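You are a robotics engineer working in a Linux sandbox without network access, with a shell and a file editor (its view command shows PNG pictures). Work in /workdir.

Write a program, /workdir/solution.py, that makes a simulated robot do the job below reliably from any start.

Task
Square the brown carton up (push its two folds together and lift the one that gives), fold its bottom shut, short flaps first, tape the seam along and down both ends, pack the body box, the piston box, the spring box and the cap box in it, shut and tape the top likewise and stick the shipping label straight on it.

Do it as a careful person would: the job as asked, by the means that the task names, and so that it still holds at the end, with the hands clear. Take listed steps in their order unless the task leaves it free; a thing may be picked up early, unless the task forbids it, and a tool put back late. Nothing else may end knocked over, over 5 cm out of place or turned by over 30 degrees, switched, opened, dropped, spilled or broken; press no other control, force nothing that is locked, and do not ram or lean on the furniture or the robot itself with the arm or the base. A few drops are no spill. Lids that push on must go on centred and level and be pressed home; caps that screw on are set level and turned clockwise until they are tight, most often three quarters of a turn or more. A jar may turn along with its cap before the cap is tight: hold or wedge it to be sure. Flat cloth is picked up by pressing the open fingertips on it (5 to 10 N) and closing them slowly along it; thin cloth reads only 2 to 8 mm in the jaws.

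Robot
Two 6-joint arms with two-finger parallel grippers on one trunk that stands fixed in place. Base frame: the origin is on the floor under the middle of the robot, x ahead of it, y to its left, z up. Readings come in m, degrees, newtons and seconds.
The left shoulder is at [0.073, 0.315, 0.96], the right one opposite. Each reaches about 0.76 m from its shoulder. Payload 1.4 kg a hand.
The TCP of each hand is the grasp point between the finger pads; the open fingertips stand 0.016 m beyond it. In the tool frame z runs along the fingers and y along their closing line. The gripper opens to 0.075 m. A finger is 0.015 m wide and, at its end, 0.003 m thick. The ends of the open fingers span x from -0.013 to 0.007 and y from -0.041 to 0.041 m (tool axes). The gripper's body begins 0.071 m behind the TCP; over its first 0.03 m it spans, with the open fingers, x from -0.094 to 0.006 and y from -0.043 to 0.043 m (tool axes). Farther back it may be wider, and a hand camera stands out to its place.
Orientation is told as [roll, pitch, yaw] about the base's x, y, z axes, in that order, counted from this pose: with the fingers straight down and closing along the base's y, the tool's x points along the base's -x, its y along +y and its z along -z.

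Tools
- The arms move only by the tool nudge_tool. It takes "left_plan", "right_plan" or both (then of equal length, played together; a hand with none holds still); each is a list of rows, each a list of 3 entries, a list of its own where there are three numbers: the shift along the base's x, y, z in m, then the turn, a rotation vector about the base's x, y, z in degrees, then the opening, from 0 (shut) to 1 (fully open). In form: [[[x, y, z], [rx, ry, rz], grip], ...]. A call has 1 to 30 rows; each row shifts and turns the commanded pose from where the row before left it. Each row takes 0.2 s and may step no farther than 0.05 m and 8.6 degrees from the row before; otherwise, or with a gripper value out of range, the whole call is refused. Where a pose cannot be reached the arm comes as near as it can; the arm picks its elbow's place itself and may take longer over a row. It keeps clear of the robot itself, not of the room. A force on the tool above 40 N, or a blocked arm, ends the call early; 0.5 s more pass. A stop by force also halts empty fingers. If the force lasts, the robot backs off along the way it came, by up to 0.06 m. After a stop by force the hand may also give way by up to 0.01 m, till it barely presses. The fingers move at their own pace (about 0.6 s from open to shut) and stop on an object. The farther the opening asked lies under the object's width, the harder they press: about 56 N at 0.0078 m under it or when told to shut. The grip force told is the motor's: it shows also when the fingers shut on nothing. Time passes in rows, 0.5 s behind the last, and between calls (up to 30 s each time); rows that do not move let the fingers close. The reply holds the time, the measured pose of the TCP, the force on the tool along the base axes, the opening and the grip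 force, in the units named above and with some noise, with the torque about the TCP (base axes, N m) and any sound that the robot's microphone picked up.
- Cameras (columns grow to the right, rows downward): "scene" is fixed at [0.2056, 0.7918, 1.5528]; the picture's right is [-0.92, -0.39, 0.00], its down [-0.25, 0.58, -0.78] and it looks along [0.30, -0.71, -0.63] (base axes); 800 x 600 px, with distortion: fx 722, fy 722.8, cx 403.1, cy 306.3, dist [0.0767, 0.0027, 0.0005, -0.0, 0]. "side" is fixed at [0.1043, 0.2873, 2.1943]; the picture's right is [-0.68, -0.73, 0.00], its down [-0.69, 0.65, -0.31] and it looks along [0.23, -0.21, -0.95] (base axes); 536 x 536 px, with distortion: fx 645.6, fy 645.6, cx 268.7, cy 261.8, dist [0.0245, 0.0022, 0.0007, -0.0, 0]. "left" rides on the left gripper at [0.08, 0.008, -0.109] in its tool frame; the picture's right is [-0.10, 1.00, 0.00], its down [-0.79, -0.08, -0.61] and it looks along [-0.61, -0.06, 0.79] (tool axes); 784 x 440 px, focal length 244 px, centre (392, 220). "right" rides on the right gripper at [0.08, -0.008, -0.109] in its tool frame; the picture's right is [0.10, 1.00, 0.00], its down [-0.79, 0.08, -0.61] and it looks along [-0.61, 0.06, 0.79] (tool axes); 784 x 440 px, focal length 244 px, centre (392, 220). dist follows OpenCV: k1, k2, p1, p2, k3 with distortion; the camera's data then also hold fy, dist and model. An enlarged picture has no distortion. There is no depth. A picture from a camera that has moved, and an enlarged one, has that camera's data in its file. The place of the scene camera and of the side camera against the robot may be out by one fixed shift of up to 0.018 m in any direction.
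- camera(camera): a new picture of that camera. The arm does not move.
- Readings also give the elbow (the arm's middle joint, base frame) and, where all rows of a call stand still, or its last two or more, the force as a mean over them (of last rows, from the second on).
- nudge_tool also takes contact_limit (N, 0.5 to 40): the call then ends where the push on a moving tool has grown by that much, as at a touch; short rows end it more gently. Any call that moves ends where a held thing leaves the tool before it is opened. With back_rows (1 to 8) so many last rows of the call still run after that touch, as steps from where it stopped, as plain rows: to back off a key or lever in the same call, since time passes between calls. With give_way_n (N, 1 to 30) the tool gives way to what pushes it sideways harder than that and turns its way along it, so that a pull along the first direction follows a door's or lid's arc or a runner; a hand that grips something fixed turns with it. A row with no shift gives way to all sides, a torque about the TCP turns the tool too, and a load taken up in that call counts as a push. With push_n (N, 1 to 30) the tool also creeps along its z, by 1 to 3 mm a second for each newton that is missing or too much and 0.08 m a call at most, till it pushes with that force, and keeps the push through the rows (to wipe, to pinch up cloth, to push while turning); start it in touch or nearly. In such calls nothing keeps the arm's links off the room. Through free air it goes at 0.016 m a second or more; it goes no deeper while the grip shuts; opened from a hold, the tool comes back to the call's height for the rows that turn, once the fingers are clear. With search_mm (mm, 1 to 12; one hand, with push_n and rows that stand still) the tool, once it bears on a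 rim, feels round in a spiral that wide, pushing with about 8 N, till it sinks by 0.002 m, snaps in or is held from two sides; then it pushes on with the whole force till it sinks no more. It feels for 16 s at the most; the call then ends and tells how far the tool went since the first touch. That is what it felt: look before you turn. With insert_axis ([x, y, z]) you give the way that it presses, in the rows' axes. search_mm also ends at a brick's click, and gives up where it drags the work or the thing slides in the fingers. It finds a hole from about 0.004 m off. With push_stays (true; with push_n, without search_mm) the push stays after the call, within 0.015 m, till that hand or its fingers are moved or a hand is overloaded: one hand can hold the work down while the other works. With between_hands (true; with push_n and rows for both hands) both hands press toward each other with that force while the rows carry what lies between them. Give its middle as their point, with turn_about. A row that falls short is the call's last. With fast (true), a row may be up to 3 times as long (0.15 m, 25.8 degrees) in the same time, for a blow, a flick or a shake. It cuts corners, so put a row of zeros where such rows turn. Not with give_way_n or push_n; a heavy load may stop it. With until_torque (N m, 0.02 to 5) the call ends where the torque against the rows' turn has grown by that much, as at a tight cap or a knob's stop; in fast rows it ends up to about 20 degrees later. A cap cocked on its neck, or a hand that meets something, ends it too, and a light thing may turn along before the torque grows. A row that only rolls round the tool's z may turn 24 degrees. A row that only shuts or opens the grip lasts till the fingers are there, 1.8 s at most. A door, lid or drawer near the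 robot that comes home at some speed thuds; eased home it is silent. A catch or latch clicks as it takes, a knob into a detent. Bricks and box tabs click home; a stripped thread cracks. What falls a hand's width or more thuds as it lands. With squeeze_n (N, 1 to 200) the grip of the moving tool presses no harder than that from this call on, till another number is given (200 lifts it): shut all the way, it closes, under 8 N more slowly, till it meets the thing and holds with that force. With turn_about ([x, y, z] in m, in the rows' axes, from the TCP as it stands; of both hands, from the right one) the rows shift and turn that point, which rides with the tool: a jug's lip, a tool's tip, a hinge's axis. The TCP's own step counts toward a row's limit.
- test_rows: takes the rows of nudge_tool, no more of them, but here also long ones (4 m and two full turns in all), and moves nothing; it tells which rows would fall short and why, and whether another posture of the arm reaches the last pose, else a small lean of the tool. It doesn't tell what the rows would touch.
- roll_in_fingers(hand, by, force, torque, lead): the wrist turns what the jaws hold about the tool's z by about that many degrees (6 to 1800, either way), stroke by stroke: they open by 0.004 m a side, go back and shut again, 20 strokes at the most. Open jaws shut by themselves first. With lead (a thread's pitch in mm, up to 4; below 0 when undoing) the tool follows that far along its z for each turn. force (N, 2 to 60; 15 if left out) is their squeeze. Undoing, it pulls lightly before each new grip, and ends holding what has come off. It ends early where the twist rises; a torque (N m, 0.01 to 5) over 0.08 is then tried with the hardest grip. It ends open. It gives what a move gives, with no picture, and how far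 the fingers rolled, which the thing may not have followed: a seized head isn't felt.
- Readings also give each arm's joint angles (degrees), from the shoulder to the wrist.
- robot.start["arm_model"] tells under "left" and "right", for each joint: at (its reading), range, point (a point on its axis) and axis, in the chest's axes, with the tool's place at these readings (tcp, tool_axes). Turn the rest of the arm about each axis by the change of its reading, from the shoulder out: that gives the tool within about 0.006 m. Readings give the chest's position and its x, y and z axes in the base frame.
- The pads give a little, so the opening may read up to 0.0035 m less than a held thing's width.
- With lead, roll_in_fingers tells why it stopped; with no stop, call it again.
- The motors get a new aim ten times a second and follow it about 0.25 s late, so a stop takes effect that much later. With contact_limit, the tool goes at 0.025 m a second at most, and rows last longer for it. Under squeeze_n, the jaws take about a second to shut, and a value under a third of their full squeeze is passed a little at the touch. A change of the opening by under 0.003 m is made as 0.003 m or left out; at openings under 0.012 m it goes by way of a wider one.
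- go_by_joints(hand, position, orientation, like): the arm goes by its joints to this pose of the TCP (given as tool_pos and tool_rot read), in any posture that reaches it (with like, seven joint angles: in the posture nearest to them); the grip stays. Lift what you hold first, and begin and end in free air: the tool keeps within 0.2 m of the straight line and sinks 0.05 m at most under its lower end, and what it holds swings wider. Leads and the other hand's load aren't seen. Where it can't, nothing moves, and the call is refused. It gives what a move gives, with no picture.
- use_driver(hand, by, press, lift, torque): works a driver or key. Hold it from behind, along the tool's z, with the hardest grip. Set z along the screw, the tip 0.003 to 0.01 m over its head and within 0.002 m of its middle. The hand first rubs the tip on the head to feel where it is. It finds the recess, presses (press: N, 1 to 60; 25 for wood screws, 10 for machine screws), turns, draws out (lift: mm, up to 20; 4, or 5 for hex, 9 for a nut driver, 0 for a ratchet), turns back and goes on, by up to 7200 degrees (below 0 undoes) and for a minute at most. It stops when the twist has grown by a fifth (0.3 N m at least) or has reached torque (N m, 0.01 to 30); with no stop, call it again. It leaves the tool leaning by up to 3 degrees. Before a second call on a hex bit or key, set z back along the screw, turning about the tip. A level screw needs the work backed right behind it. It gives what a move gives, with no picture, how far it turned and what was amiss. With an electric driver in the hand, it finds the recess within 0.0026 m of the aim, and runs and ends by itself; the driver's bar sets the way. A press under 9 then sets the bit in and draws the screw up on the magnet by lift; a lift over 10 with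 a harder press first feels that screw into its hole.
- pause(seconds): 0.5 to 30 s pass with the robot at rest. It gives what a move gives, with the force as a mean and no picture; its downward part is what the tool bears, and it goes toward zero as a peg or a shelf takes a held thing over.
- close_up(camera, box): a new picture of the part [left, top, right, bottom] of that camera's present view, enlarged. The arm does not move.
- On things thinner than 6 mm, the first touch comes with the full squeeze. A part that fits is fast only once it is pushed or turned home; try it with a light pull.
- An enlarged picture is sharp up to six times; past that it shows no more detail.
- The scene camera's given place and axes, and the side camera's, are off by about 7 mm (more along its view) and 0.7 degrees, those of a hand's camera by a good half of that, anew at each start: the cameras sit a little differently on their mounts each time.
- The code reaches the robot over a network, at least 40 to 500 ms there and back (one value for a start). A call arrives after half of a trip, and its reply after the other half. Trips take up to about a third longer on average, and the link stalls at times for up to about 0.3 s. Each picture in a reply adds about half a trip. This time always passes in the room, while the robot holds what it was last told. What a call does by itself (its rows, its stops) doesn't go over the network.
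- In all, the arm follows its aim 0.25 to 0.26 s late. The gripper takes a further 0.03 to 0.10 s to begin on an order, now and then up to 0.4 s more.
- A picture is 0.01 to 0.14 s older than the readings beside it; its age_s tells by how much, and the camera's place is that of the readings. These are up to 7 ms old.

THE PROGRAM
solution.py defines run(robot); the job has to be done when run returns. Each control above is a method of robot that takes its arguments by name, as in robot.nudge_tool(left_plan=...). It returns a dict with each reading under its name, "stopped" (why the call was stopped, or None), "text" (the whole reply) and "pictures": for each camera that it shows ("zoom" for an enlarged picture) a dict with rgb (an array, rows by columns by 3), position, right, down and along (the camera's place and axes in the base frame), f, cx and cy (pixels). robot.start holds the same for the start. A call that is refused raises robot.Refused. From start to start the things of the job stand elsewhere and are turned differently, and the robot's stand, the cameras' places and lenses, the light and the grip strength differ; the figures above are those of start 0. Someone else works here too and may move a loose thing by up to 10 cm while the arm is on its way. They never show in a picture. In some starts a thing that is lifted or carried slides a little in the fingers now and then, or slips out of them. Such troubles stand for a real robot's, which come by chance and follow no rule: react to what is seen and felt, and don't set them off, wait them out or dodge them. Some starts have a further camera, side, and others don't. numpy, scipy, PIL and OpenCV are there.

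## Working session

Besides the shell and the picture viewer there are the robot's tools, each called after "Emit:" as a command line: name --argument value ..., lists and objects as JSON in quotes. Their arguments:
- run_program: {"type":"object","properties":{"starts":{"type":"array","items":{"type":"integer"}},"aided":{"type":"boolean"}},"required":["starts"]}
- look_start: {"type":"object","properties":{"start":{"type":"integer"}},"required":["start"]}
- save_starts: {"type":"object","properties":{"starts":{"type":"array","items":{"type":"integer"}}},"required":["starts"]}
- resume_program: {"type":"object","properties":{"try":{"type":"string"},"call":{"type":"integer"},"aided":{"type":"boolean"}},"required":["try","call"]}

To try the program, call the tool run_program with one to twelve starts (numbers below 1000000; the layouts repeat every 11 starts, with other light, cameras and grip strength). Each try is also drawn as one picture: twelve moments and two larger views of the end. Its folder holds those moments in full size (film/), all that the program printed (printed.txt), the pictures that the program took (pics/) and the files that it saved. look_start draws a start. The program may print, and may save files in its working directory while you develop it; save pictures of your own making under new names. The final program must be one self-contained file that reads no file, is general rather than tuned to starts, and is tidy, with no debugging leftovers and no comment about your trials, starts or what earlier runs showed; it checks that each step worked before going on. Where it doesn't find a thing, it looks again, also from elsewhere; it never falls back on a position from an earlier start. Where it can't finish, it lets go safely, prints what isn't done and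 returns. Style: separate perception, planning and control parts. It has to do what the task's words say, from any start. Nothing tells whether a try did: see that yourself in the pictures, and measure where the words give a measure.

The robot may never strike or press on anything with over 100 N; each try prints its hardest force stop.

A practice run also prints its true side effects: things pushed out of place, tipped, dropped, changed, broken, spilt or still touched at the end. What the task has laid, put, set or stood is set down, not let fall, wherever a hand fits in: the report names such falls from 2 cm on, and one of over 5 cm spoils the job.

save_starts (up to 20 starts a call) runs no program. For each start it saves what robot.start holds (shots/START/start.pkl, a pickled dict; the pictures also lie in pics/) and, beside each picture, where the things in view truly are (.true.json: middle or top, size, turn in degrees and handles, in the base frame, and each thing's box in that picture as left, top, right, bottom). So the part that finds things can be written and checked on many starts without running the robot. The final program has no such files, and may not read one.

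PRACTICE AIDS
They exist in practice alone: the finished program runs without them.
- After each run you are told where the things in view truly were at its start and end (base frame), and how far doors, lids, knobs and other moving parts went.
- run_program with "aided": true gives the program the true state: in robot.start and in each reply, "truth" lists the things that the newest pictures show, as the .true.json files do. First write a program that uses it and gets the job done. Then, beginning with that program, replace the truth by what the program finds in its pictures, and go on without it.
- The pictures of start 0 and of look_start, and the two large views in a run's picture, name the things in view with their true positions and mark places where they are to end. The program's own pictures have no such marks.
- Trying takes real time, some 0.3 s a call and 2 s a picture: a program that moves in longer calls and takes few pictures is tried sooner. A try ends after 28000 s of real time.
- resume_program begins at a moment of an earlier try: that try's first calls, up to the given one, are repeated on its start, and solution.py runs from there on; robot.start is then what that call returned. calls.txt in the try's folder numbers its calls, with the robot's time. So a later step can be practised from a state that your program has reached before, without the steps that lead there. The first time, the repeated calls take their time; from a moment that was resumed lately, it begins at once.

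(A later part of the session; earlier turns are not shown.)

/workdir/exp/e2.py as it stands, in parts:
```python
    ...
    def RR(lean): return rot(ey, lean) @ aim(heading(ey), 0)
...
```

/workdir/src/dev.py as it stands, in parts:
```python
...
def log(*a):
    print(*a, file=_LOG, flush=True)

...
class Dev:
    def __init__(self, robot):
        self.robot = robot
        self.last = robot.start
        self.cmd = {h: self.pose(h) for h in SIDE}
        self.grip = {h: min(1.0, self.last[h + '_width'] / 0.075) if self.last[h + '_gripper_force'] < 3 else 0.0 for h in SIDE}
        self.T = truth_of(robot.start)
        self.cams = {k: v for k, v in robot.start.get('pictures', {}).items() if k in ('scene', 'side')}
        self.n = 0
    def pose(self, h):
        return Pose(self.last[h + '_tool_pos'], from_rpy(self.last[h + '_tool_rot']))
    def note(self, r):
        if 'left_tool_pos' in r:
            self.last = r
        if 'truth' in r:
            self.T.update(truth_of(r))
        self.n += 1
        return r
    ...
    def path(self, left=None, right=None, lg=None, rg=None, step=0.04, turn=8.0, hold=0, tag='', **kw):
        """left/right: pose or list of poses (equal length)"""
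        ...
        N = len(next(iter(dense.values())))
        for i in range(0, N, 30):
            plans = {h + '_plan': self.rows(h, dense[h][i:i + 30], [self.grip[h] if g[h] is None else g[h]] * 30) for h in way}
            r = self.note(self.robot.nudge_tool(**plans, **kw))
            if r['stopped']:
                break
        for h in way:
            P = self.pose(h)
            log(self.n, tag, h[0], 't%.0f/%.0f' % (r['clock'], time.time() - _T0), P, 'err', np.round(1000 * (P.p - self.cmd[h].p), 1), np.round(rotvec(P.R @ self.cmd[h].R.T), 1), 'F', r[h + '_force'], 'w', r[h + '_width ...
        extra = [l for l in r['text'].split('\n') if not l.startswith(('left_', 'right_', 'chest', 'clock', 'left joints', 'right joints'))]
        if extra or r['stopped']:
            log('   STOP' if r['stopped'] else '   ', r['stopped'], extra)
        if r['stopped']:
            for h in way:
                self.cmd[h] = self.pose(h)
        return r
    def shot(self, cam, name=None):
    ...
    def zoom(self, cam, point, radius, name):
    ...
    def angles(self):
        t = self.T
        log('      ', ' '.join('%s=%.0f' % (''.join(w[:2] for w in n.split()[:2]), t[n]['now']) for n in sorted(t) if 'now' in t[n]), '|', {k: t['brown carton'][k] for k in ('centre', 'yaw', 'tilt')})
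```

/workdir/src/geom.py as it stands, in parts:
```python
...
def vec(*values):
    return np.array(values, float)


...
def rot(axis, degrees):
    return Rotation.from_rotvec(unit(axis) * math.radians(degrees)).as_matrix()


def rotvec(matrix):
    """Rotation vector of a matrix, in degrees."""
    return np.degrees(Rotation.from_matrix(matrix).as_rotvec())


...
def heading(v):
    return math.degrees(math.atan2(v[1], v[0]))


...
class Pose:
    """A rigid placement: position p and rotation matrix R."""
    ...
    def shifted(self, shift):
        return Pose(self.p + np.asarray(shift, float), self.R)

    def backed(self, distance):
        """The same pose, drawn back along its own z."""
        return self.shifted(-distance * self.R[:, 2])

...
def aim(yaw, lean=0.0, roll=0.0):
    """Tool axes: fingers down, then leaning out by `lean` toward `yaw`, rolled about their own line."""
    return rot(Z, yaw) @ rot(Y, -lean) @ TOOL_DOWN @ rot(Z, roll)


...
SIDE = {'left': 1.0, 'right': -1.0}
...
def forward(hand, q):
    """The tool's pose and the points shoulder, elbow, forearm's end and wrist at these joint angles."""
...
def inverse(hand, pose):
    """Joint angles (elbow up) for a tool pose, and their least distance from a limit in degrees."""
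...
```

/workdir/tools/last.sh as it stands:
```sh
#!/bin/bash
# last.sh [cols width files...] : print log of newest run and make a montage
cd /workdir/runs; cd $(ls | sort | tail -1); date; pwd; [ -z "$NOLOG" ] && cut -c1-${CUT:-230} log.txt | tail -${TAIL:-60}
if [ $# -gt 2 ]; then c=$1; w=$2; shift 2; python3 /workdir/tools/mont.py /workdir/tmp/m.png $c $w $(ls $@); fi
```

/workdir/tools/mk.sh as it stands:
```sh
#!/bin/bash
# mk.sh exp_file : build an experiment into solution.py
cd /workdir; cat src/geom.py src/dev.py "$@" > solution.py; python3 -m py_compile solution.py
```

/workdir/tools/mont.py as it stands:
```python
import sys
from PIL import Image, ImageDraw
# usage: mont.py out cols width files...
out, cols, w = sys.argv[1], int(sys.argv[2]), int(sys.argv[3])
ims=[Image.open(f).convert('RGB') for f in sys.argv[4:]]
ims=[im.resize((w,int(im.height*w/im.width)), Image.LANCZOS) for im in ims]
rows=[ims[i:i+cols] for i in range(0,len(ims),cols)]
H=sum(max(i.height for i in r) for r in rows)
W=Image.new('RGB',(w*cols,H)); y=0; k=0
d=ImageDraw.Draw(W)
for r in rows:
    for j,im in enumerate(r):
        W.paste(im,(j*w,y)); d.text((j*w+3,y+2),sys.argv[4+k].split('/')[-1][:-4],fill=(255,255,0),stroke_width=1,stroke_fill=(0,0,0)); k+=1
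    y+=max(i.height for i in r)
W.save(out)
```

```bash
cd /workdir; tools/last.sh 3 500 'a?.png'; cat runs/005*/log.txt | cut -c1-200
```

```text
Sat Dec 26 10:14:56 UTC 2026
/workdir/runs/005_start7
began 10:13:32
   !! margin right -13.6 [ 9.7839 69.0938 13.7608 98.5889 80.1037 -8.3411]
1  l t2/3 Pose([0.3861, 0.1765, 0.9125], [-19.8, -1.0, 17.9]) err [2.3 2.1 5.5] [ 0.5 -0.9 -0.1] F [-0.7, 0.2, 1.2] w 0.0 39.7
1  r t2/3 Pose([0.4923, -0.1893, 0.9157], [8.7, -1.1, 16.5]) err [-13.4  11.2   7.9] [-0.9 -1.4 -1.5] F [0.1, 0.0, -0.4] w 0.0 39.8
    None ['right hand out of reach, approached as far as the arm can: row 8 (row 8: joint 4 at its end (1 is at the shoulder); short by 0.019 m and 1.0 degrees)']
2  l t4/5 Pose([0.3885, 0.1757, 0.7822], [-19.9, -1.1, 17.8]) err [4.7 1.3 5.2] [ 0.4 -1.  -0.2] F [0.3, -0.4, 0.9] w 0.0 39.9
2  r t4/5 Pose([0.4927, -0.189, 0.7881], [8.7, -0.7, 16.6]) err [-13.   11.5  10.3] [-1.  -1.1 -1.4] F [0.0, -1.2, 0.2] w 0.0 39.4
3  l t6/8 Pose([0.3887, 0.1756, 0.756], [-19.9, -0.9, 17.9]) err [4.9 1.2 7. ] [ 0.4 -0.8 -0.1] F [-0.1, 0.9, 5.6] w 0.0 40.2
3  r t6/8 Pose([0.4934, -0.1889, 0.7647], [8.7, -0.8, 16.6]) err [-12.3  11.6  14.9] [-1.  -1.2 -1.4] F [0.7, 1.2, 2.9] w 0.0 39.7
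4  l t8/13 Pose([0.3881, 0.1681, 0.756], [-18.4, -0.6, 18.1]) err [-1.3 10.8  5. ] [ 1.7 -0.1  0.1] F [-2.5, 4.4, 4.8] w 0.0 40.1
4  r t8/13 Pose([0.4898, -0.1793, 0.7651], [6.9, -0.9, 16.6]) err [-7.2 -5.4 11.3] [-2.7 -1.8 -1.4] F [3.6, -1.9, 4.3] w 0.0 40.2
       babo=0 bato=0 bawa=178 frbo=0 frto=-0 lebo=0 leto=0 lewa=2 | {'centre': [0.421, 0.062, 0.745], 'yaw': -72.0, 'tilt': 2}
6  r t12/19 Pose([0.4741, -0.1476, 0.8113], [26.5, 1.1, 16.9]) err [-17.8  10.4  -5.4] [-1.3  0.7 -1.1] F [-0.2, 0.4, -0.4] w 0.0 40.3
       babo=0 bato=0 bawa=178 frbo=-0 frto=-0 lebo=0 leto=0 lewa=2 | {'centre': [0.421, 0.062, 0.745], 'yaw': -72.0, 'tilt': 2}
8  r t16/25 Pose([0.4429, -0.0516, 0.8661], [43.7, 1.6, 16.9]) err [-16.3   5.8  -6.2] [-1.7  1.1 -1.1] F [1.0, 1.1, 0.3] w 0.0 39.7
       babo=0 bato=0 bawa=178 frbo=-0 frto=-0 lebo=0 leto=0 lewa=2 | {'centre': [0.421, 0.062, 0.745], 'yaw': -72.0, 'tilt': 2}
   !! margin right -0.9 [  7.741   69.7585  31.4071  88.9327  45.9088 -14.3572]
10  r t18/30 Pose([0.4697, -0.1231, 0.8807], [44.0, -0.3, 16.7]) err [-14.2  10.4   8.4] [-0.9 -0.6 -1.3] F [-1.4, 0.3, -0.5] w 0.0 40.1
       babo=0 bato=0 bawa=178 frbo=-0 frto=-0 lebo=0 leto=0 lewa=2 | {'centre': [0.421, 0.062, 0.745], 'yaw': -72.0, 'tilt': 2}
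pause 32.20783972740173
pause 43.897624492645264
       babo=0 bato=0 bawa=178 frbo=-0 frto=-0 lebo=0 leto=0 lewa=2 | {'centre': [0.421, 0.062, 0.745], 'yaw': -72.0, 'tilt': 2}
end 45.9963812828064
began 10:13:31
1  l t2/2 Pose([0.3983, 0.2921, 0.9101], [-19.2, 0.2, -0.1]) err [-4.7  3.6  3.1] [ 0.8  0.2 -0.1] F [0.6, 0.4, 0.1] w 0.0 45.5
1  r t2/2 Pose([0.3994, -0.1094, 0.9111], [9.3, 0.3, -0.6]) err [-3.6 -3.6  3.3] [-0.7  0.3 -0.6] F [-2.0, -1.4, 1.1] w 0.0 45.7
2  l t4/4 Pose([0.4044, 0.292, 0.784], [-19.4, -0.8, -0.1]) err [1.4 3.5 7. ] [ 0.6 -0.8 -0.1] F [0.1, 0.9, 0.3] w 0.0 45.5
2  r t4/4 Pose([0.4056, -0.1068, 0.7825], [9.7, -0.7, -0.5]) err [ 2.6 -1.   4.7] [-0.3 -0.7 -0.5] F [0.1, -0.7, 0.4] w 0.0 45.2
3  l t5/6 Pose([0.4053, 0.2925, 0.7559], [-19.4, -0.7, -0.1]) err [2.3 4.  6.9] [ 0.6 -0.7 -0.1] F [-0.3, 0.9, 5.1] w 0.0 45.2
3  r t5/6 Pose([0.4069, -0.104, 0.7591], [10.0, -0.8, -0.3]) err [3.9 1.8 9.3] [-0.  -0.8 -0.3] F [0.4, -0.2, 2.3] w 0.0 46.0
4  l t8/10 Pose([0.4055, 0.2899, 0.7558], [-17.7, -0.3, 0.4]) err [ 2.5 19.4  4.8] [ 2.3 -0.3  0.4] F [1.2, 5.9, 6.4] w 0.0 46.0
4  r t8/10 Pose([0.4044, -0.0798, 0.7568], [10.1, -0.5, 0.2]) err [ 1.4 -2.   3. ] [ 0.1 -0.5  0.2] F [-1.0, -0.6, -0.3] w 0.0 44.9
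       babo=0 bato=0 bawa=178 frbo=0 frto=0 lebo=0 leto=0 lewa=2 | {'centre': [0.403, 0.179, 0.742], 'yaw': -90.0, 'tilt': 0}
6  r t11/16 Pose([0.4001, -0.0761, 0.8045], [23.3, 1.4, -0.6]) err [ -2.9 -15.  -12.2] [-4.2  1.4 -0.5] F [0.8, -2.5, -0.2] w 0.0 45.4
       babo=0 bato=0 bawa=178 frbo=0 frto=0 lebo=0 leto=0 lewa=2 | {'centre': [0.402, 0.182, 0.756], 'yaw': -91.0, 'tilt': 8}
8  r t14/26 Pose([0.4151, -0.0391, 0.8389], [28.0, 0.2, -6.7]) err [ 12.1 -83.8 -33.4] [-17.    1.2  -6.6] F [-0.7, -23.3, 5.1] w 0.0 45.0
       babo=0 bato=0 bawa=178 frbo=0 frto=0 lebo=0 leto=0 lewa=2 | {'centre': [0.408, 0.209, 0.766], 'yaw': -88.0, 'tilt': 14}
10  r t17/35 Pose([0.3991, -0.0443, 0.8582], [41.1, 2.3, -1.1]) err [ -3.9  -9.  -14.1] [-3.9  2.3 -1. ] F [0.8, -4.7, 0.3] w 0.0 45.4
       babo=0 bato=0 bawa=178 frbo=0 frto=0 lebo=0 leto=0 lewa=2 | {'centre': [0.404, 0.205, 0.773], 'yaw': -91.0, 'tilt': 18}
pause 37.603617906570435
pause 48.18817448616028
       babo=0 bato=0 bawa=178 frbo=-0 frto=0 lebo=0 leto=0 lewa=2 | {'centre': [0.405, 0.205, 0.773], 'yaw': -91.0, 'tilt': 18}
end 50.071030378341675
began 10:13:32
   !! margin right -13.6 [ 9.7839 69.0938 13.7608 98.5889 80.1037 -8.3411]
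1  l t2/3 Pose([0.3861, 0.1765, 0.9125], [-19.8, -1.0, 17.9]) err [2.3 2.1 5.5] [ 0.5 -0.9 -0.1] F [-0.7, 0.2, 1.2] w 0.0 39.7
1  r t2/3 Pose([0.4923, -0.1893, 0.9157], [8.7, -1.1, 16.5]) err [-13.4  11.2   7.9] [-0.9 -1.4 -1.5] F [0.1, 0.0, -0.4] w 0.0 39.8
    None ['right hand out of reach, approached as far as the arm can: row 8 (row 8: joint 4 at its end (1 is at the shoulder); short by 0.019 m and 1.0 degrees)']
2  l t4/5 Pose([0.3885, 0.1757, 0.7822], [-19.9, -1.1, 17.8]) err [4.7 1.3 5.2] [ 0.4 -1.  -0.2] F [0.3, -0.4, 0.9] w 0.0 39.9
2  r t4/5 Pose([0.4927, -0.189, 0.7881], [8.7, -0.7, 16.6]) err [-13.   11.5  10.3] [-1.  -1.1 -1.4] F [0.0, -1.2, 0.2] w 0.0 39.4
3  l t6/8 Pose([0.3887, 0.1756, 0.756], [-19.9, -0.9, 17.9]) err [4.9 1.2 7. ] [ 0.4 -0.8 -0.1] F [-0.1, 0.9, 5.6] w 0.0 40.2
3  r t6/8 Pose([0.4934, -0.1889, 0.7647], [8.7, -0.8, 16.6]) err [-12.3  11.6  14.9] [-1.  -1.2 -1.4] F [0.7, 1.2, 2.9] w 0.0 39.7
4  l t8/13 Pose([0.3881, 0.1681, 0.756], [-18.4, -0.6, 18.1]) err [-1.3 10.8  5. ] [ 1.7 -0.1  0.1] F [-2.5, 4.4, 4.8] w 0.0 40.1
4  r t8/13 Pose([0.4898, -0.1793, 0.7651], [6.9, -0.9, 16.6]) err [-7.2 -5.4 11.3] [-2.7 -1.8 -1.4] F [3.6, -1.9, 4.3] w 0.0 40.2
       babo=0 bato=0 bawa=178 frbo=0 frto=-0 lebo=0 leto=0 lewa=2 | {'centre': [0.421, 0.062, 0.745], 'yaw': -72.0, 'tilt': 2}
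6  r t12/19 Pose([0.4741, -0.1476, 0.8113], [26.5, 1.1, 16.9]) err [-17.8  10.4  -5.4] [-1.3  0.7 -1.1] F [-0.2, 0.4, -0.4] w 0.0 40.3
       babo=0 bato=0 bawa=178 frbo=-0 frto=-0 lebo=0 leto=0 lewa=2 | {'centre': [0.421, 0.062, 0.745], 'yaw': -72.0, 'tilt': 2}
8  r t16/25 Pose([0.4429, -0.0516, 0.8661], [43.7, 1.6, 16.9]) err [-16.3   5.8  -6.2] [-1.7  1.1 -1.1] F [1.0, 1.1, 0.3] w 0.0 39.7
       babo=0 bato=0 bawa=178 frbo=-0 frto=-0 lebo=0 leto=0 lewa=2 | {'centre': [0.421, 0.062, 0.745], 'yaw': -72.0, 'tilt': 2}
   !! margin right -0.9 [  7.741   69.7585  31.4071  88.9327  45.9088 -14.3572]
10  r t18/30 Pose([0.4697, -0.1231, 0.8807], [44.0, -0.3, 16.7]) err [-14.2  10.4   8.4] [-0.9 -0.6 -1.3] F [-1.4, 0.3, -0.5] w 0.0 40.1
       babo=0 bato=0 bawa=178 frbo=-0 frto=-0 lebo=0 leto=0 lewa=2 | {'centre': [0.421, 0.062, 0.745], 'yaw': -72.0, 'tilt': 2}
pause 32.20783972740173
pause 43.897624492645264
       babo=0 bato=0 bawa=178 frbo=-0 frto=-0 lebo=0 leto=0 lewa=2 | {'centre': [0.421, 0.062, 0.745], 'yaw': -72.0, 'tilt': 2}
end 45.9963812828064
```

View /workdir/tmp/m.png

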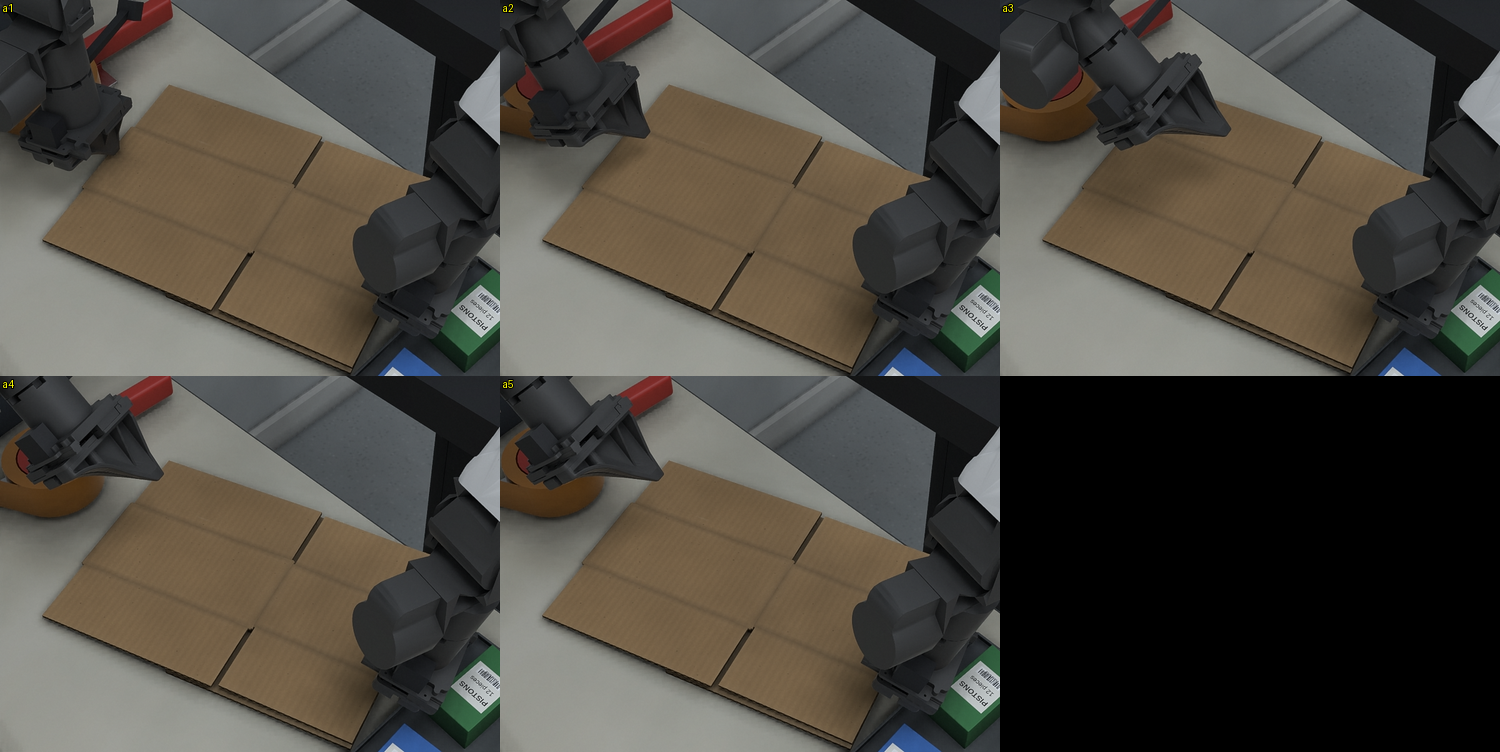

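```bash
cd /workdir && python3 - <<'EOF'
s=open('src/dev.py').read()
s=s.replace("""            log(self.n, tag, h[0], 't%.0f/%.0f' % (r['clock'], time.time() - _T0), P, 'err', np.round(1000 * (P.p - self.cmd[h].p), 1), np.round(rotvec(P.R @ self.cmd[h].R.T), 1), 'F', r[h + '_force'], 'w', r[h + '_width'], r[h + '_gripper_force'])""",
"""            f = lambda v, k=1: ' '.join('%.0f' % (k * x) for x in v)
            log(self.n, tag, h[0], 't%.0f' % r['clock'], f(P.p, 1000), '| e', f(P.p - self.cmd[h].p, 1000), '/', f(rotvec(P.R @ self.cmd[h].R.T)), '| F', f(r[h + '_force']), '| w%.0f' % (1000 * r[h + '_width']))""")
s=s.replace("""log('      ', ' '.join('%s=%.0f' % (''.join(w[:2] for w in n.split()[:2]), t[n]['now']) for n in sorted(t) if 'now' in t[n]), '|', {k: t['brown carton'][k] for k in ('centre', 'yaw', 'tilt')})""",
"""log('      ', ' '.join('%s=%.0f' % (''.join(w[0] for w in n.split()[:2]).replace('bb', 'kb').replace('bt', 'kt').replace('bw', 'kw'), t[n]['now']) for n in sorted(t, key=lambda n: n.split()[1:2]) if 'now' in t[n]), '|', *[t['brown carton'][k] for k in ('centre', 'yaw', 'tilt')])""")
s+='''
    def hzoom(self, cam, box, name):
        r = self.note(self.robot.close_up(camera=cam, box=box))
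        pic = r['pictures']['zoom']
        Image.fromarray(pic['rgb']).save(name + '.png')
        pickle.dump({'pic': {k: v for k, v in pic.items() if k != 'rgb'}, 'state': {k: v for k, v in self.last.items() if k not in ('pictures', 'truth')}, 'truth': r.get('truth')}, open(name + '.pkl', 'wb'))
        return pic
'''
open('src/dev.py','w').write(s)
EOF
cat > exp/e3.py <<'EOF'
def run(robot):
    d = Dev(robot)
    c = d.T['brown carton']
    C = Pose(c['centre'], rot(Z, c['yaw']))
    ex, ey = C.R[:,0], C.R[:,1]
    def tip(p, R): return Pose(C * p, R).backed(0.016)
    # side view of the right fold
    d.path(left=Pose([0.3,0.4,0.95],aim(0,10)), right=tip(vec(0.255,-0.02,0.15), aim(heading(ey),40)))
    d.path(right=tip(vec(0.262,-0.01,0.03), aim(heading(ey),50)))
    d.shot('right','b0')
    d.hzoom('right',[300,80,480,220],'b1')
    d.path(right=tip(vec(0.255,-0.02,0.15), aim(heading(ey),40)))
    d.zoom('scene', C*vec(0.255,0.04,0.0), 0.06, 'b2')
    d.zoom('scene', C*vec(-0.105,0.04,0.0), 0.06, 'b3')
    # squeeze with the open fingers' edges
    RL = aim(heading(-ex), 10); RR = aim(heading(ex), 10)
    log(inverse('left', tip(vec(-0.118,0,0.0),RL)), inverse('right', tip(vec(0.268,0,0.0),RR)))
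    d.path(left=tip(vec(-0.122,0,0.12),RL), right=tip(vec(0.272,0,0.12),RR), lg=0.7, rg=0.7)
    d.path(left=tip(vec(-0.122,0,0.02),RL), right=tip(vec(0.272,0,0.02),RR), hold=1)
    d.path(left=tip(vec(-0.122,0,-0.012),RL), right=tip(vec(0.272,0,-0.012),RR), step=0.008, hold=2)
    for k,o in enumerate((0.02,0.04,0.06,0.08,0.10)):
        d.path(left=tip(vec(-0.112+o,0,-0.012),RL), right=tip(vec(0.262-o,0,-0.012),RR), step=0.005, hold=2)
        d.zoom('scene', C*vec(0.07,0,0.03), 0.2, 'a%d'%k); d.angles()
        if d.T['left wall']['now']>10: break
EOF
tools/mk.sh exp/e3.py
```

```text
(no output)
```

Emit:
run_program --starts '[6]' --aided true

```text
start 6: the program ran to its end; ended at 20 s after 20 calls; force stops 0; side effects: carton back is still touched; carton left is still touched; tape gun is still touched; picture: runs/006_start6/film.png
truly, at the start (base frame, m): brown carton middle [0.403, 0.165, 0.742], turned -90.0 degrees; body box middle [0.337, 0.437, 0.762], turned -88.0 degrees; brown carton inside top [0.361, 0.165, 0.818], turned -90.0 degrees; piston box middle [0.337, 0.349, 0.762], turned -93.0 degrees; spring box middle [0.459, 0.437, 0.762], turned -91.0 degrees; cap box middle [0.459, 0.349, 0.762], turned -87.0 degrees; shipping label middle [0.377, -0.33, 0.815], turned -90.0 degrees; brown carton back bottom flap middle [0.317, 0.015, 0.751], turned to 0.0 degrees (shut 90.0, open 0.0); brown carton back wall middle [0.403, 0.015, 0.751], turned to 178.0 degrees (shut 90.0, open 0.0); brown carton front bottom flap middle [0.317, 0.165, 0.742], turned to 0.0 degrees (shut 90.0, open 0.0); brown carton left bottom flap middle [0.321, 0.195, 0.748], turned to 0.0 degrees (shut 90.0, open 0.0); grey goods tray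 middle [0.398, 0.393, 0.745], turned -90.0 degrees; brown carton left wall middle [0.403, 0.195, 0.748], turned to 2.0 degrees (shut 90.0, open 0.0); brown carton back top flap middle [0.49, 0.015, 0.751], turned to 0.0 degrees (shut 90.0, open 0.0); brown carton front top flap middle [0.49, 0.165, 0.742], turned to 0.0 degrees (shut 90.0, open 0.0); brown carton left top flap middle [0.486, 0.195, 0.748], turned to 0.0 degrees (shut 90.0, open 0.0)
truly, at the end (base frame, m): brown carton middle [0.402, 0.166, 0.743], turned -89.0 degrees; body box middle [0.337, 0.437, 0.762], turned -88.0 degrees; brown carton inside top [0.359, 0.165, 0.82], turned -89.0 degrees; piston box middle [0.337, 0.349, 0.762], turned -93.0 degrees; spring box middle [0.459, 0.437, 0.762], turned -91.0 degrees; cap box middle [0.459, 0.349, 0.762], turned -87.0 degrees; shipping label middle [0.377, -0.33, 0.815], turned -90.0 degrees; brown carton left wall middle [0.401, 0.197, 0.75], turned to 2.0 degrees (shut 90.0, open 0.0); red tape gun middle [0.445, -0.185, 0.769], turned -1.0 degrees; brown carton back wall middle [0.404, 0.017, 0.75], turned to 178.0 degrees (shut 90.0, open 0.0); brown carton left top flap middle [0.483, 0.198, 0.75], turned to 0.0 degrees (shut 90.0, open 0.0); brown carton left bottom flap middle [0.319, 0.195, 0.75], turned to 0.0 degrees (shut 90.0, open 0.0); grey goods tray middle [0.398, 0.393, 0.745], turned -90.0 degrees; brown carton front top flap middle [0.488, 0.168, 0.743], turned to 0.0 degrees (shut 90.0, open 0.0); brown carton back bottom flap middle [0.318, 0.015, 0.75], turned to 0.0 degrees (shut 90.0, open 0.0); brown carton back top flap middle [0.491, 0.018, 0.75], turned to 0.0 degrees (shut 90.0, open 0.0)
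truly, parts that move: brown carton back bottom flap turns from 90 (shut) to 0 (open) degrees: 0 at the start, 0 to 0 on the way, 0 at the end; brown carton back wall turns from 90 (shut) to 0 (open) degrees: 178 at the start, 178 to 178 on the way, 178 at the end; brown carton front bottom flap turns from 90 (shut) to 0 (open) degrees: 0 at the start, 0 to 0 on the way, 0 at the end; brown carton left bottom flap turns from 90 (shut) to 0 (open) degrees: 0 at the start, 0 to 0 on the way, 0 at the end; brown carton left wall turns from 90 (shut) to 0 (open) degrees: 2 at the start, 2 to 2 on the way, 2 at the end; brown carton back top flap turns from 90 (shut) to 0 (open) degrees: 0 at the start, 0 to 0 on the way, 0 at the end; brown carton front top flap turns from 90 (shut) to 0 (open) degrees: 0 at the start, 0 to 0 on the way, 0 at the end; brown carton left top flap turns from 90 (shut) to 0 (open) degrees: 0 at the start, 0 to 0 on the way, 0 at the end
```

```bash
cd /workdir; tools/last.sh 3 520 'b?.png' 'a?.png'
```

```text
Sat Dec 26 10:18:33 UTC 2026
/workdir/runs/006_start6
began 10:17:03
1  l t2 300 401 955 | e -1 1 5 / 1 -0 0 | F 0 0 0 | w75
1  r t2 371 -88 903 | e -2 2 -1 / 0 1 0 | F 0 0 1 | w75
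2  r t3 381 -95 788 | e 0 2 6 / 1 -0 -0 | F 1 0 1 | w75
5  r t6 369 -94 896 | e -4 -4 -8 / -1 0 0 | F -1 -0 -2 | w75
(array([  0.8894,  33.1534, 115.4445,  31.5589,  99.9988,  90.9031]), np.float64(27.096929437757524)) (array([ 28.3826,  41.839 ,  99.4847,  43.4676,  98.7877, 118.7509]), np.float64(-0.750925393595665))
   !! margin right -0.2 [ 27.8629  29.6808  89.3522  65.6779  98.8308 118.2268]
8  l t10 403 284 879 | e -0 -0 1 / -1 -0 -0 | F -2 -0 -1 | w53
8  r t10 403 -105 881 | e 0 -0 3 / 0 -1 1 | F -0 -0 1 | w53
   !! margin right -0.2 [ 27.8629  38.9299  99.2147  46.5663  98.8308 118.2268]
9  l t11 407 285 784 | e 4 1 7 / -1 -1 -0 | F 1 -0 0 | w53
9  r t11 406 -103 785 | e 3 1 7 / 0 -1 1 | F 0 0 1 | w53
   !! margin right -0.2 [ 27.8629  43.133  100.5096  41.0684  98.8308 118.2268]
10  l t13 407 285 756 | e 4 0 10 / -1 -1 -0 | F -3 0 9 | w53
10  r t13 406 -103 760 | e 3 1 15 / 0 -1 1 | F -2 0 5 | w53
   !! margin right -4.0 [ 31.6375  45.8059  95.3466  44.1318  98.5018 122.0305]
11  l t14 406 283 756 | e 3 29 10 / 0 -0 0 | F -2 3 10 | w53
11  r t14 404 -100 758 | e 1 -26 12 / 0 -0 1 | F -3 0 5 | w53
    None ['right hand out of reach, approached as far as the arm can: row 2 (row 2: joint 6 at its end (1 is at the shoulder); short by 0.007 m and 1.0 degrees)']
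       kb=0 fb=0 lb=0 rb=-0 kt=0 ft=0 lt=0 rt=-0 kw=178 lw=2 rw=2 | [0.403, 0.165, 0.742] -90.0 0
   !! margin right -6.4 [ 33.9963  47.8148  91.4441  46.3718  98.2775 124.4041]
13  l t15 406 280 756 | e 3 46 10 / 3 -1 1 | F -3 3 10 | w53
13  r t15 404 -99 757 | e 1 -44 11 / 0 -0 1 | F -5 -0 6 | w53
    None ['right hand out of reach, approached as far as the arm can: row 2 (row 2: joint 6 at its end (1 is at the shoulder); short by 0.007 m and 0.0 degrees)']
       kb=0 fb=0 lb=0 rb=-0 kt=0 ft=0 lt=0 rt=-0 kw=178 lw=2 rw=2 | [0.403, 0.166, 0.742] -90.0 0
   !! margin right -8.7 [ 36.2311  50.0227  87.1353  48.7916  98.052  126.6503]
15  l t17 406 277 756 | e 3 63 10 / 5 -1 2 | F -2 7 5 | w53
15  r t17 406 -94 755 | e 3 -59 9 / 0 0 2 | F -3 -1 5 | w53
    None ['right hand out of reach, approached as far as the arm can: row 3 (row 3: joint 6 at its end (1 is at the shoulder); short by 0.007 m and 1.0 degrees)']
       kb=0 fb=0 lb=0 rb=-0 kt=0 ft=0 lt=0 rt=-0 kw=178 lw=2 rw=2 | [0.401, 0.169, 0.743] -89.0 1
   !! margin right -10.8 [ 38.3452  52.4541  82.3691  51.4197  97.8274 128.7727]
17  l t18 406 274 756 | e 3 80 10 / 7 -1 3 | F -2 7 5 | w53
17  r t18 406 -95 756 | e 2 -81 10 / -1 1 1 | F -2 -3 4 | w53
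    None ['right hand out of reach, approached as far as the arm can: row 2 (row 2: joint 6 at its end (1 is at the shoulder); short by 0.006 m and 0.0 degrees)']
       kb=0 fb=0 lb=0 rb=-0 kt=0 ft=0 lt=0 rt=-0 kw=178 lw=2 rw=2 | [0.401, 0.167, 0.743] -89.0 1
   !! margin right -12.8 [ 40.3427  55.1464  77.0676  54.2979  97.6055 130.776 ]
19  l t20 406 272 756 | e 3 98 10 / 8 -1 3 | F -3 10 6 | w53
19  r t20 406 -95 756 | e 3 -101 10 / -1 1 1 | F -2 -5 5 | w53
    None ['right hand out of reach, approached as far as the arm can: row 2 (row 2: joint 6 at its end (1 is at the shoulder); short by 0.006 m and 0.0 degrees)']
       kb=0 fb=0 lb=0 rb=-0 kt=0 ft=0 lt=0 rt=-0 kw=178 lw=2 rw=2 | [0.402, 0.167, 0.743] -89.0 1
```

View /workdir/tmp/m.png

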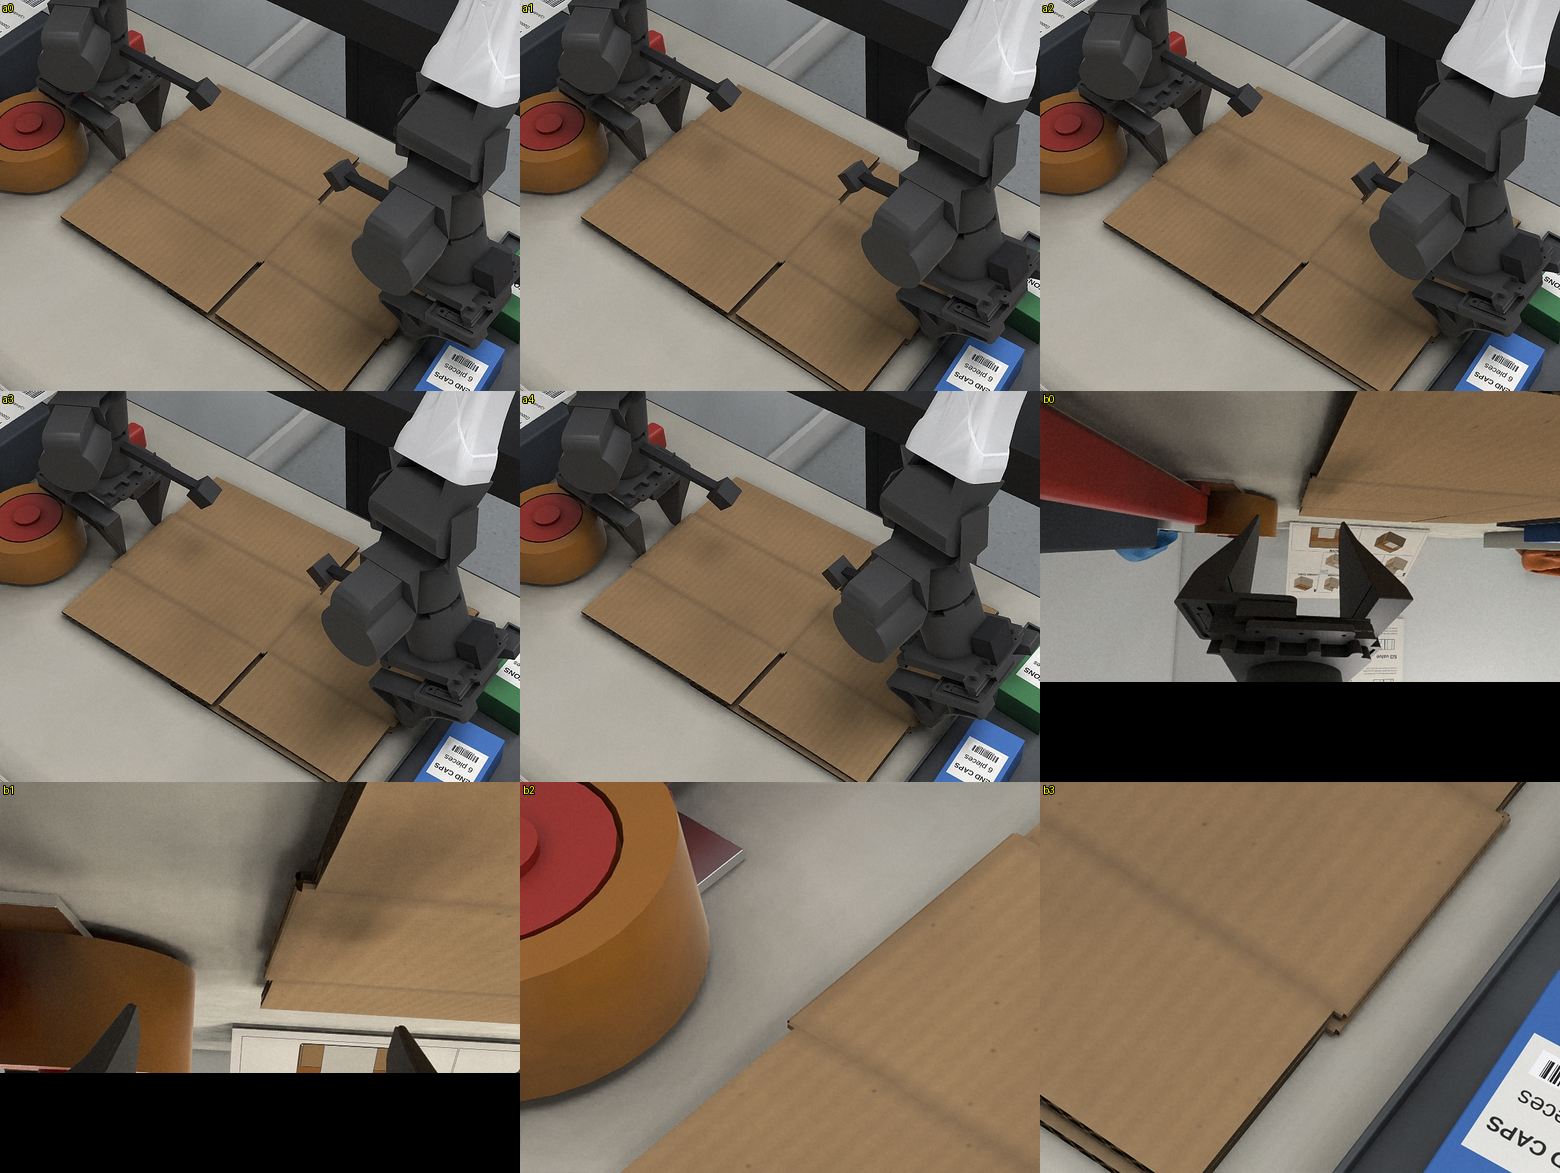

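```bash
cd /workdir && cat > exp/e4.py <<'EOF'
def run(robot):
    d = Dev(robot)
    c = d.T['brown carton']
    C = Pose(c['centre'], rot(Z, c['yaw']))
    ex, ey = C.R[:,0], C.R[:,1]
    def tip(p, R): return Pose(C * p, R).backed(0.016)
    R = aim(0,10)
    d.path(left=Pose([0.3,0.4,0.95],aim(0,10)), right=tip(vec(0.15,0,0.15), R), rg=0)
    d.path(right=tip(vec(0.15,0,0.03), R))
    for z in (0.0,-0.01,-0.02,-0.03,-0.04,-0.04,-0.04):
        d.path(right=tip(vec(0.15,0,z), R), step=0.01, hold=2, tag='z%g'%z)
    d.path(right=tip(vec(0.15,0,0.05), R), hold=2, tag='up')
    d.path(right=tip(vec(0.15,0,-0.04), R), step=0.01, hold=2, tag='one')
    d.path(right=tip(vec(0.15,0,-0.04), R), hold=2, tag='stay')
    d.path(right=tip(vec(0.15,0,0.1), R), hold=2, tag='up')
    d.cmd['right']=d.pose('right')
    RL = rot(ey, 8) @ aim(heading(ey), 5); RR = rot(ey, -8) @ aim(heading(ey), 5)
    d.path(left=tip(vec(-0.122,0,0.12),RL), right=tip(vec(0.272,0,0.12),RR), lg=0, rg=0)
    d.path(left=tip(vec(-0.122,0,0.02),RL), right=tip(vec(0.272,0,0.02),RR), hold=1)
    d.path(left=tip(vec(-0.122,0,-0.012),RL), right=tip(vec(0.272,0,-0.012),RR), step=0.008, hold=2)
    o=0.09
    d.path(left=tip(vec(-0.112+o,0,-0.012),rot(ey,-10)@RL), right=tip(vec(0.262-o,0,-0.012),rot(ey,10)@RR), step=0.004, hold=2)
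    d.zoom('scene', C*vec(0.07,0,0.03), 0.2, 'a0'); d.angles()
    d.path(left=d.cmd['left'], right=d.cmd['right'].shifted([0,0,0.04]), step=0.004, hold=2)
    d.zoom('scene', C*vec(0.07,0,0.03), 0.2, 'a1'); d.angles()
EOF
tools/mk.sh exp/e4.py
```

```text
(no output)
```

Emit:
run_program --starts '[6]' --aided true

```text
start 6: the program ran to its end; ended at 34 s after 20 calls; force stops 0; side effects: carton back is still touched; carton left is still touched; picture: runs/007_start6/film.png
truly, at the start (base frame, m): brown carton middle [0.403, 0.165, 0.742], turned -90.0 degrees; body box middle [0.337, 0.437, 0.762], turned -88.0 degrees; brown carton inside top [0.361, 0.165, 0.818], turned -90.0 degrees; piston box middle [0.337, 0.349, 0.762], turned -93.0 degrees; spring box middle [0.459, 0.437, 0.762], turned -91.0 degrees; cap box middle [0.459, 0.349, 0.762], turned -87.0 degrees; shipping label middle [0.377, -0.33, 0.815], turned -90.0 degrees; brown carton back bottom flap middle [0.317, 0.015, 0.751], turned to 0.0 degrees (shut 90.0, open 0.0); brown carton back wall middle [0.403, 0.015, 0.751], turned to 178.0 degrees (shut 90.0, open 0.0); brown carton front bottom flap middle [0.317, 0.165, 0.742], turned to 0.0 degrees (shut 90.0, open 0.0); brown carton left bottom flap middle [0.321, 0.195, 0.748], turned to 0.0 degrees (shut 90.0, open 0.0); grey goods tray middle [0.398, 0.393, 0.745], turned -90.0 degrees; brown carton left wall middle [0.403, 0.195, 0.748], turned to 2.0 degrees (shut 90.0, open 0.0); brown carton back top flap middle [0.49, 0.015, 0.751], turned to 0.0 degrees (shut 90.0, open 0.0); brown carton front top flap middle [0.49, 0.165, 0.742], turned to 0.0 degrees (shut 90.0, open 0.0); brown carton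 left top flap middle [0.486, 0.195, 0.748], turned to 0.0 degrees (shut 90.0, open 0.0)
truly, at the end (base frame, m): brown carton middle [0.397, 0.162, 0.746], turned -93.0 degrees; body box middle [0.337, 0.437, 0.762], turned -88.0 degrees; brown carton inside top [0.355, 0.167, 0.823], turned -93.0 degrees; piston box middle [0.337, 0.349, 0.762], turned -93.0 degrees; spring box middle [0.459, 0.437, 0.762], turned -91.0 degrees; cap box middle [0.441, 0.373, 0.762], turned -84.0 degrees; shipping label middle [0.377, -0.33, 0.815], turned -90.0 degrees; brown carton left wall middle [0.398, 0.192, 0.751], turned to 2.0 degrees (shut 90.0, open 0.0); brown carton back wall middle [0.389, 0.013, 0.761], turned to 178.0 degrees (shut 90.0, open 0.0); brown carton left bottom flap middle [0.316, 0.197, 0.751], turned to 0.0 degrees (shut 90.0, open 0.0); brown carton left top flap middle [0.48, 0.188, 0.751], turned to 0.0 degrees (shut 90.0, open 0.0); red tape gun middle [0.443, -0.185, 0.769], turned 0.0 degrees; grey goods tray middle [0.398, 0.393, 0.745], turned -90.0 degrees; brown carton back top flap middle [0.475, 0.009, 0.761], turned to 0.0 degrees (shut 90.0, open 0.0); brown carton front bottom flap middle [0.31, 0.166, 0.746], turned to 0.0 degrees (shut 90.0, open 0.0); brown carton front top flap middle [0.483, 0.158, 0.746], turned to 0.0 degrees (shut 90.0, open 0.0)
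truly, parts that move: brown carton back bottom flap turns from 90 (shut) to 0 (open) degrees: 0 at the start, 0 to 0 on the way, 0 at the end; brown carton back wall turns from 90 (shut) to 0 (open) degrees: 178 at the start, 178 to 178 on the way, 178 at the end; brown carton front bottom flap turns from 90 (shut) to 0 (open) degrees: 0 at the start, 0 to 0 on the way, 0 at the end; brown carton left bottom flap turns from 90 (shut) to 0 (open) degrees: 0 at the start, 0 to 0 on the way, 0 at the end; brown carton left wall turns from 90 (shut) to 0 (open) degrees: 2 at the start, 2 to 2 on the way, 2 at the end; brown carton back top flap turns from 90 (shut) to 0 (open) degrees: 0 at the start, 0 to 0 on the way, 0 at the end; brown carton front top flap turns from 90 (shut) to 0 (open) degrees: 0 at the start, 0 to 0 on the way, 0 at the end; brown carton left top flap turns from 90 (shut) to 0 (open) degrees: 0 at the start, 0 to 0 on the way, 0 at the end
```

```bash
cd /workdir; tools/last.sh 2 600 'a?.png'
```

```text
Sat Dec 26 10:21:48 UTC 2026
/workdir/runs/007_start6
began 10:19:55
1  l t1 300 401 955 | e 0 1 5 / 1 -0 0 | F 0 0 1 | w75
1  r t1 395 16 912 | e -5 0 4 / 0 1 -0 | F -3 -3 0 | w0
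2  r t3 399 20 798 | e -1 5 10 / 1 -0 0 | F -0 1 1 | w0
3 z0 r t4 399 20 768 | e -1 5 10 / 1 -0 0 | F 0 0 2 | w0
4 z-0.01 r t6 399 20 767 | e -1 5 20 / 1 -0 0 | F -1 0 5 | w0
5 z-0.02 r t7 399 20 767 | e -1 5 29 / 1 -0 0 | F -2 -1 10 | w0
6 z-0.03 r t8 399 20 766 | e -1 5 39 / 1 -0 0 | F -3 -3 14 | w0
7 z-0.04 r t9 399 20 766 | e -1 5 48 / 1 0 0 | F -5 -3 17 | w0
8 z-0.04 r t10 399 20 766 | e -1 5 48 / 1 0 0 | F -6 -4 17 | w0
9 z-0.04 r t12 399 20 766 | e -1 5 48 / 1 0 0 | F -6 -4 18 | w0
10 up r t13 394 15 792 | e -7 -0 -15 / -1 2 0 | F -1 -0 -1 | w0
11 one r t16 400 20 766 | e 0 5 48 / 1 0 0 | F -4 -5 17 | w0
12 stay r t17 400 20 766 | e 0 5 48 / 1 0 0 | F -5 -4 17 | w0
13 up r t19 398 17 851 | e -3 2 -7 / 0 1 0 | F 1 0 -1 | w0
14  l t21 400 286 880 | e -2 1 3 / -1 -1 -0 | F -2 2 0 | w0
14  r t21 407 -102 879 | e 5 3 1 / 0 -1 -0 | F 1 1 -1 | w0
15  l t22 405 285 785 | e 4 0 7 / -1 -1 -0 | F 1 -0 -0 | w0
15  r t22 405 -102 792 | e 4 3 15 / 0 -2 -0 | F -1 0 0 | w0
16  l t24 405 285 755 | e 3 -0 9 / -1 -1 -0 | F 0 -0 5 | w0
16  r t24 406 -102 760 | e 4 3 14 / 0 -2 -0 | F -0 -0 0 | w0
17  l t30 402 262 754 | e -0 75 8 / 15 0 1 | F -0 14 3 | w0
17  r t30 402 -87 758 | e -0 -80 12 / -15 1 -0 | F -0 -15 4 | w0
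       kb=0 fb=0 lb=0 kt=0 ft=0 lt=0 kw=178 lw=2 | [0.4, 0.166, 0.742] -91.0 0
19  l t34 401 259 754 | e -1 71 8 / 15 0 0 | F -1 15 3 | w0
19  r t34 390 -91 775 | e -11 -83 -11 / -17 4 -1 | F 1 -13 0 | w0
       kb=0 fb=0 lb=0 kt=0 ft=0 lt=0 kw=178 lw=2 | [0.397, 0.162, 0.746] -93.0 2
```

View /workdir/tmp/m.png

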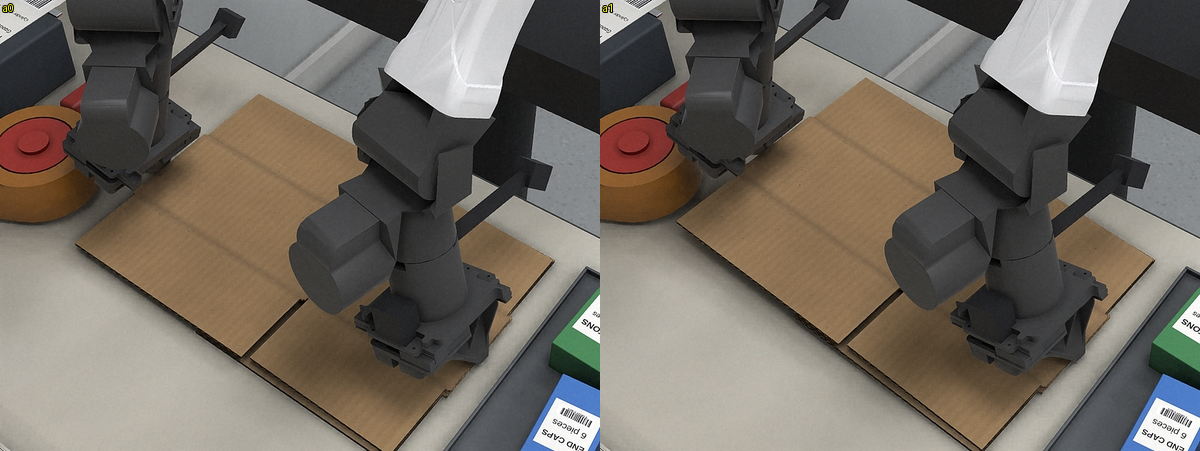

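```bash
cd /workdir && python3 - <<'EOF'
s=open('src/dev.py').read()
s=s.replace("""        extra = [l""","""        self.hist.append({'tag': tag, 'cmd': {h: (self.cmd[h].p, self.cmd[h].R) for h in SIDE}, 'r': {k: v for k, v in r.items() if k != 'pictures'}})
        pickle.dump(self.hist, open('hist.pkl', 'wb'))
        extra = [l""")
s=s.replace("        self.n = 0\n","        self.n = 0\n        self.hist = []\n")
open('src/dev.py','w').write(s)
s=open('src/geom.py').read()
s+='''

JOINT_STIFFNESS = np.array([80.0, 80.0, 80.0, 10.0, 10.0, 10.0])


def jacobian(hand, q, point):
    """Shift of a point fixed in the tool (rows 0-2) and turn (rows 3-5) for each radian of each joint."""
    here = forward(hand, q)[0]
    columns = []
    for step in 1e-3 * np.eye(6):
        there = forward(hand, q + np.degrees(step))[0]
        columns.append(np.r_[there * point - here * point, np.radians(rotvec(there.R @ here.R.T))] / 1e-3)
    return np.array(columns).T


def leaning(hand, pose, force, point=(0, 0, 0.016)):
    """The command under which the soft arm stands at `pose` and pushes with `force` at a point of the tool."""
    q = inverse(hand, pose)[0]
    torque = jacobian(hand, q, point)[:3].T @ np.asarray(force, float)
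    return forward(hand, q + np.degrees(torque / JOINT_STIFFNESS))[0]
'''
open('src/geom.py','w').write(s)
EOF
cat > exp/e5.py <<'EOF'
def run(robot):
    d = Dev(robot)
    c = d.T['brown carton']
    C = Pose(c['centre'], rot(Z, c['yaw']))
    ex, ey = C.R[:,0], C.R[:,1]
    def tip(p, R): return Pose(C * p, R).backed(0.016)
    RL = rot(ey, -20) @ aim(heading(ey), 5); RR = rot(ey, 20) @ aim(heading(ey), 5)
    d.path(left=tip(vec(-0.122,0,0.12),RL), right=tip(vec(0.272,0,0.12),RR), lg=0, rg=0)
    d.path(left=tip(vec(-0.122,0,0.02),RL), right=tip(vec(0.272,0,0.02),RR), hold=1)
    d.path(left=tip(vec(-0.122,0,-0.012),RL), right=tip(vec(0.272,0,-0.012),RR), step=0.008, hold=2)
    L = tip(vec(-0.107,0,-0.002),RL); R = tip(vec(0.257,0,-0.002),RR)
    for k,F in enumerate((6,12,18,24,30,35)):
        d.path(left=leaning('left',L,F*ex-5*Z), right=leaning('right',R,-F*ex-4*Z), step=0.005, turn=2, hold=2, tag='F%d'%F)
        if F>=18:
            d.zoom('scene', C*vec(0.07,0,0.03), 0.2, 'a%d'%k); d.angles()
            if d.T['left wall']['now']>10: break
    else:
        d.path(right=leaning('right',R.shifted([0,0,0.03]),-F*ex+3*Z), step=0.003, hold=2, tag='lift')
        d.zoom('scene', C*vec(0.07,0,0.03), 0.2, 'a9'); d.angles()
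EOF
tools/mk.sh exp/e5.py
cat > tools/fitk.py <<'EOF'
import sys,pickle,glob; sys.path.insert(0,'/workdir/src')
from geom import *
np.set_printoptions(precision=2,suppress=True,linewidth=150)
A=[];B=[]
for f in sys.argv[1:]:
  for e in pickle.load(open(f,'rb')):
    r=e['r']
    for h in SIDE:
        qc=inverse(h,Pose(*e['cmd'][h]))[0]; q=np.delete(r[h+'_joint angles'],2)
        tau=-jacobian(h,q,(0,0,0)).T@np.r_[r[h+'_force'],r[h+'_moment']]
        A.append(np.radians(qc-q));B.append(tau)
A=np.array(A);B=np.array(B)
print('K',(A*B).sum(0)/(A*A).sum(0)); print('res',(B-A*(A*B).sum(0)/(A*A).sum(0)).std(0)); print('max dq',np.degrees(abs(A).max(0)))
EOF
```

```text
(no output)
```

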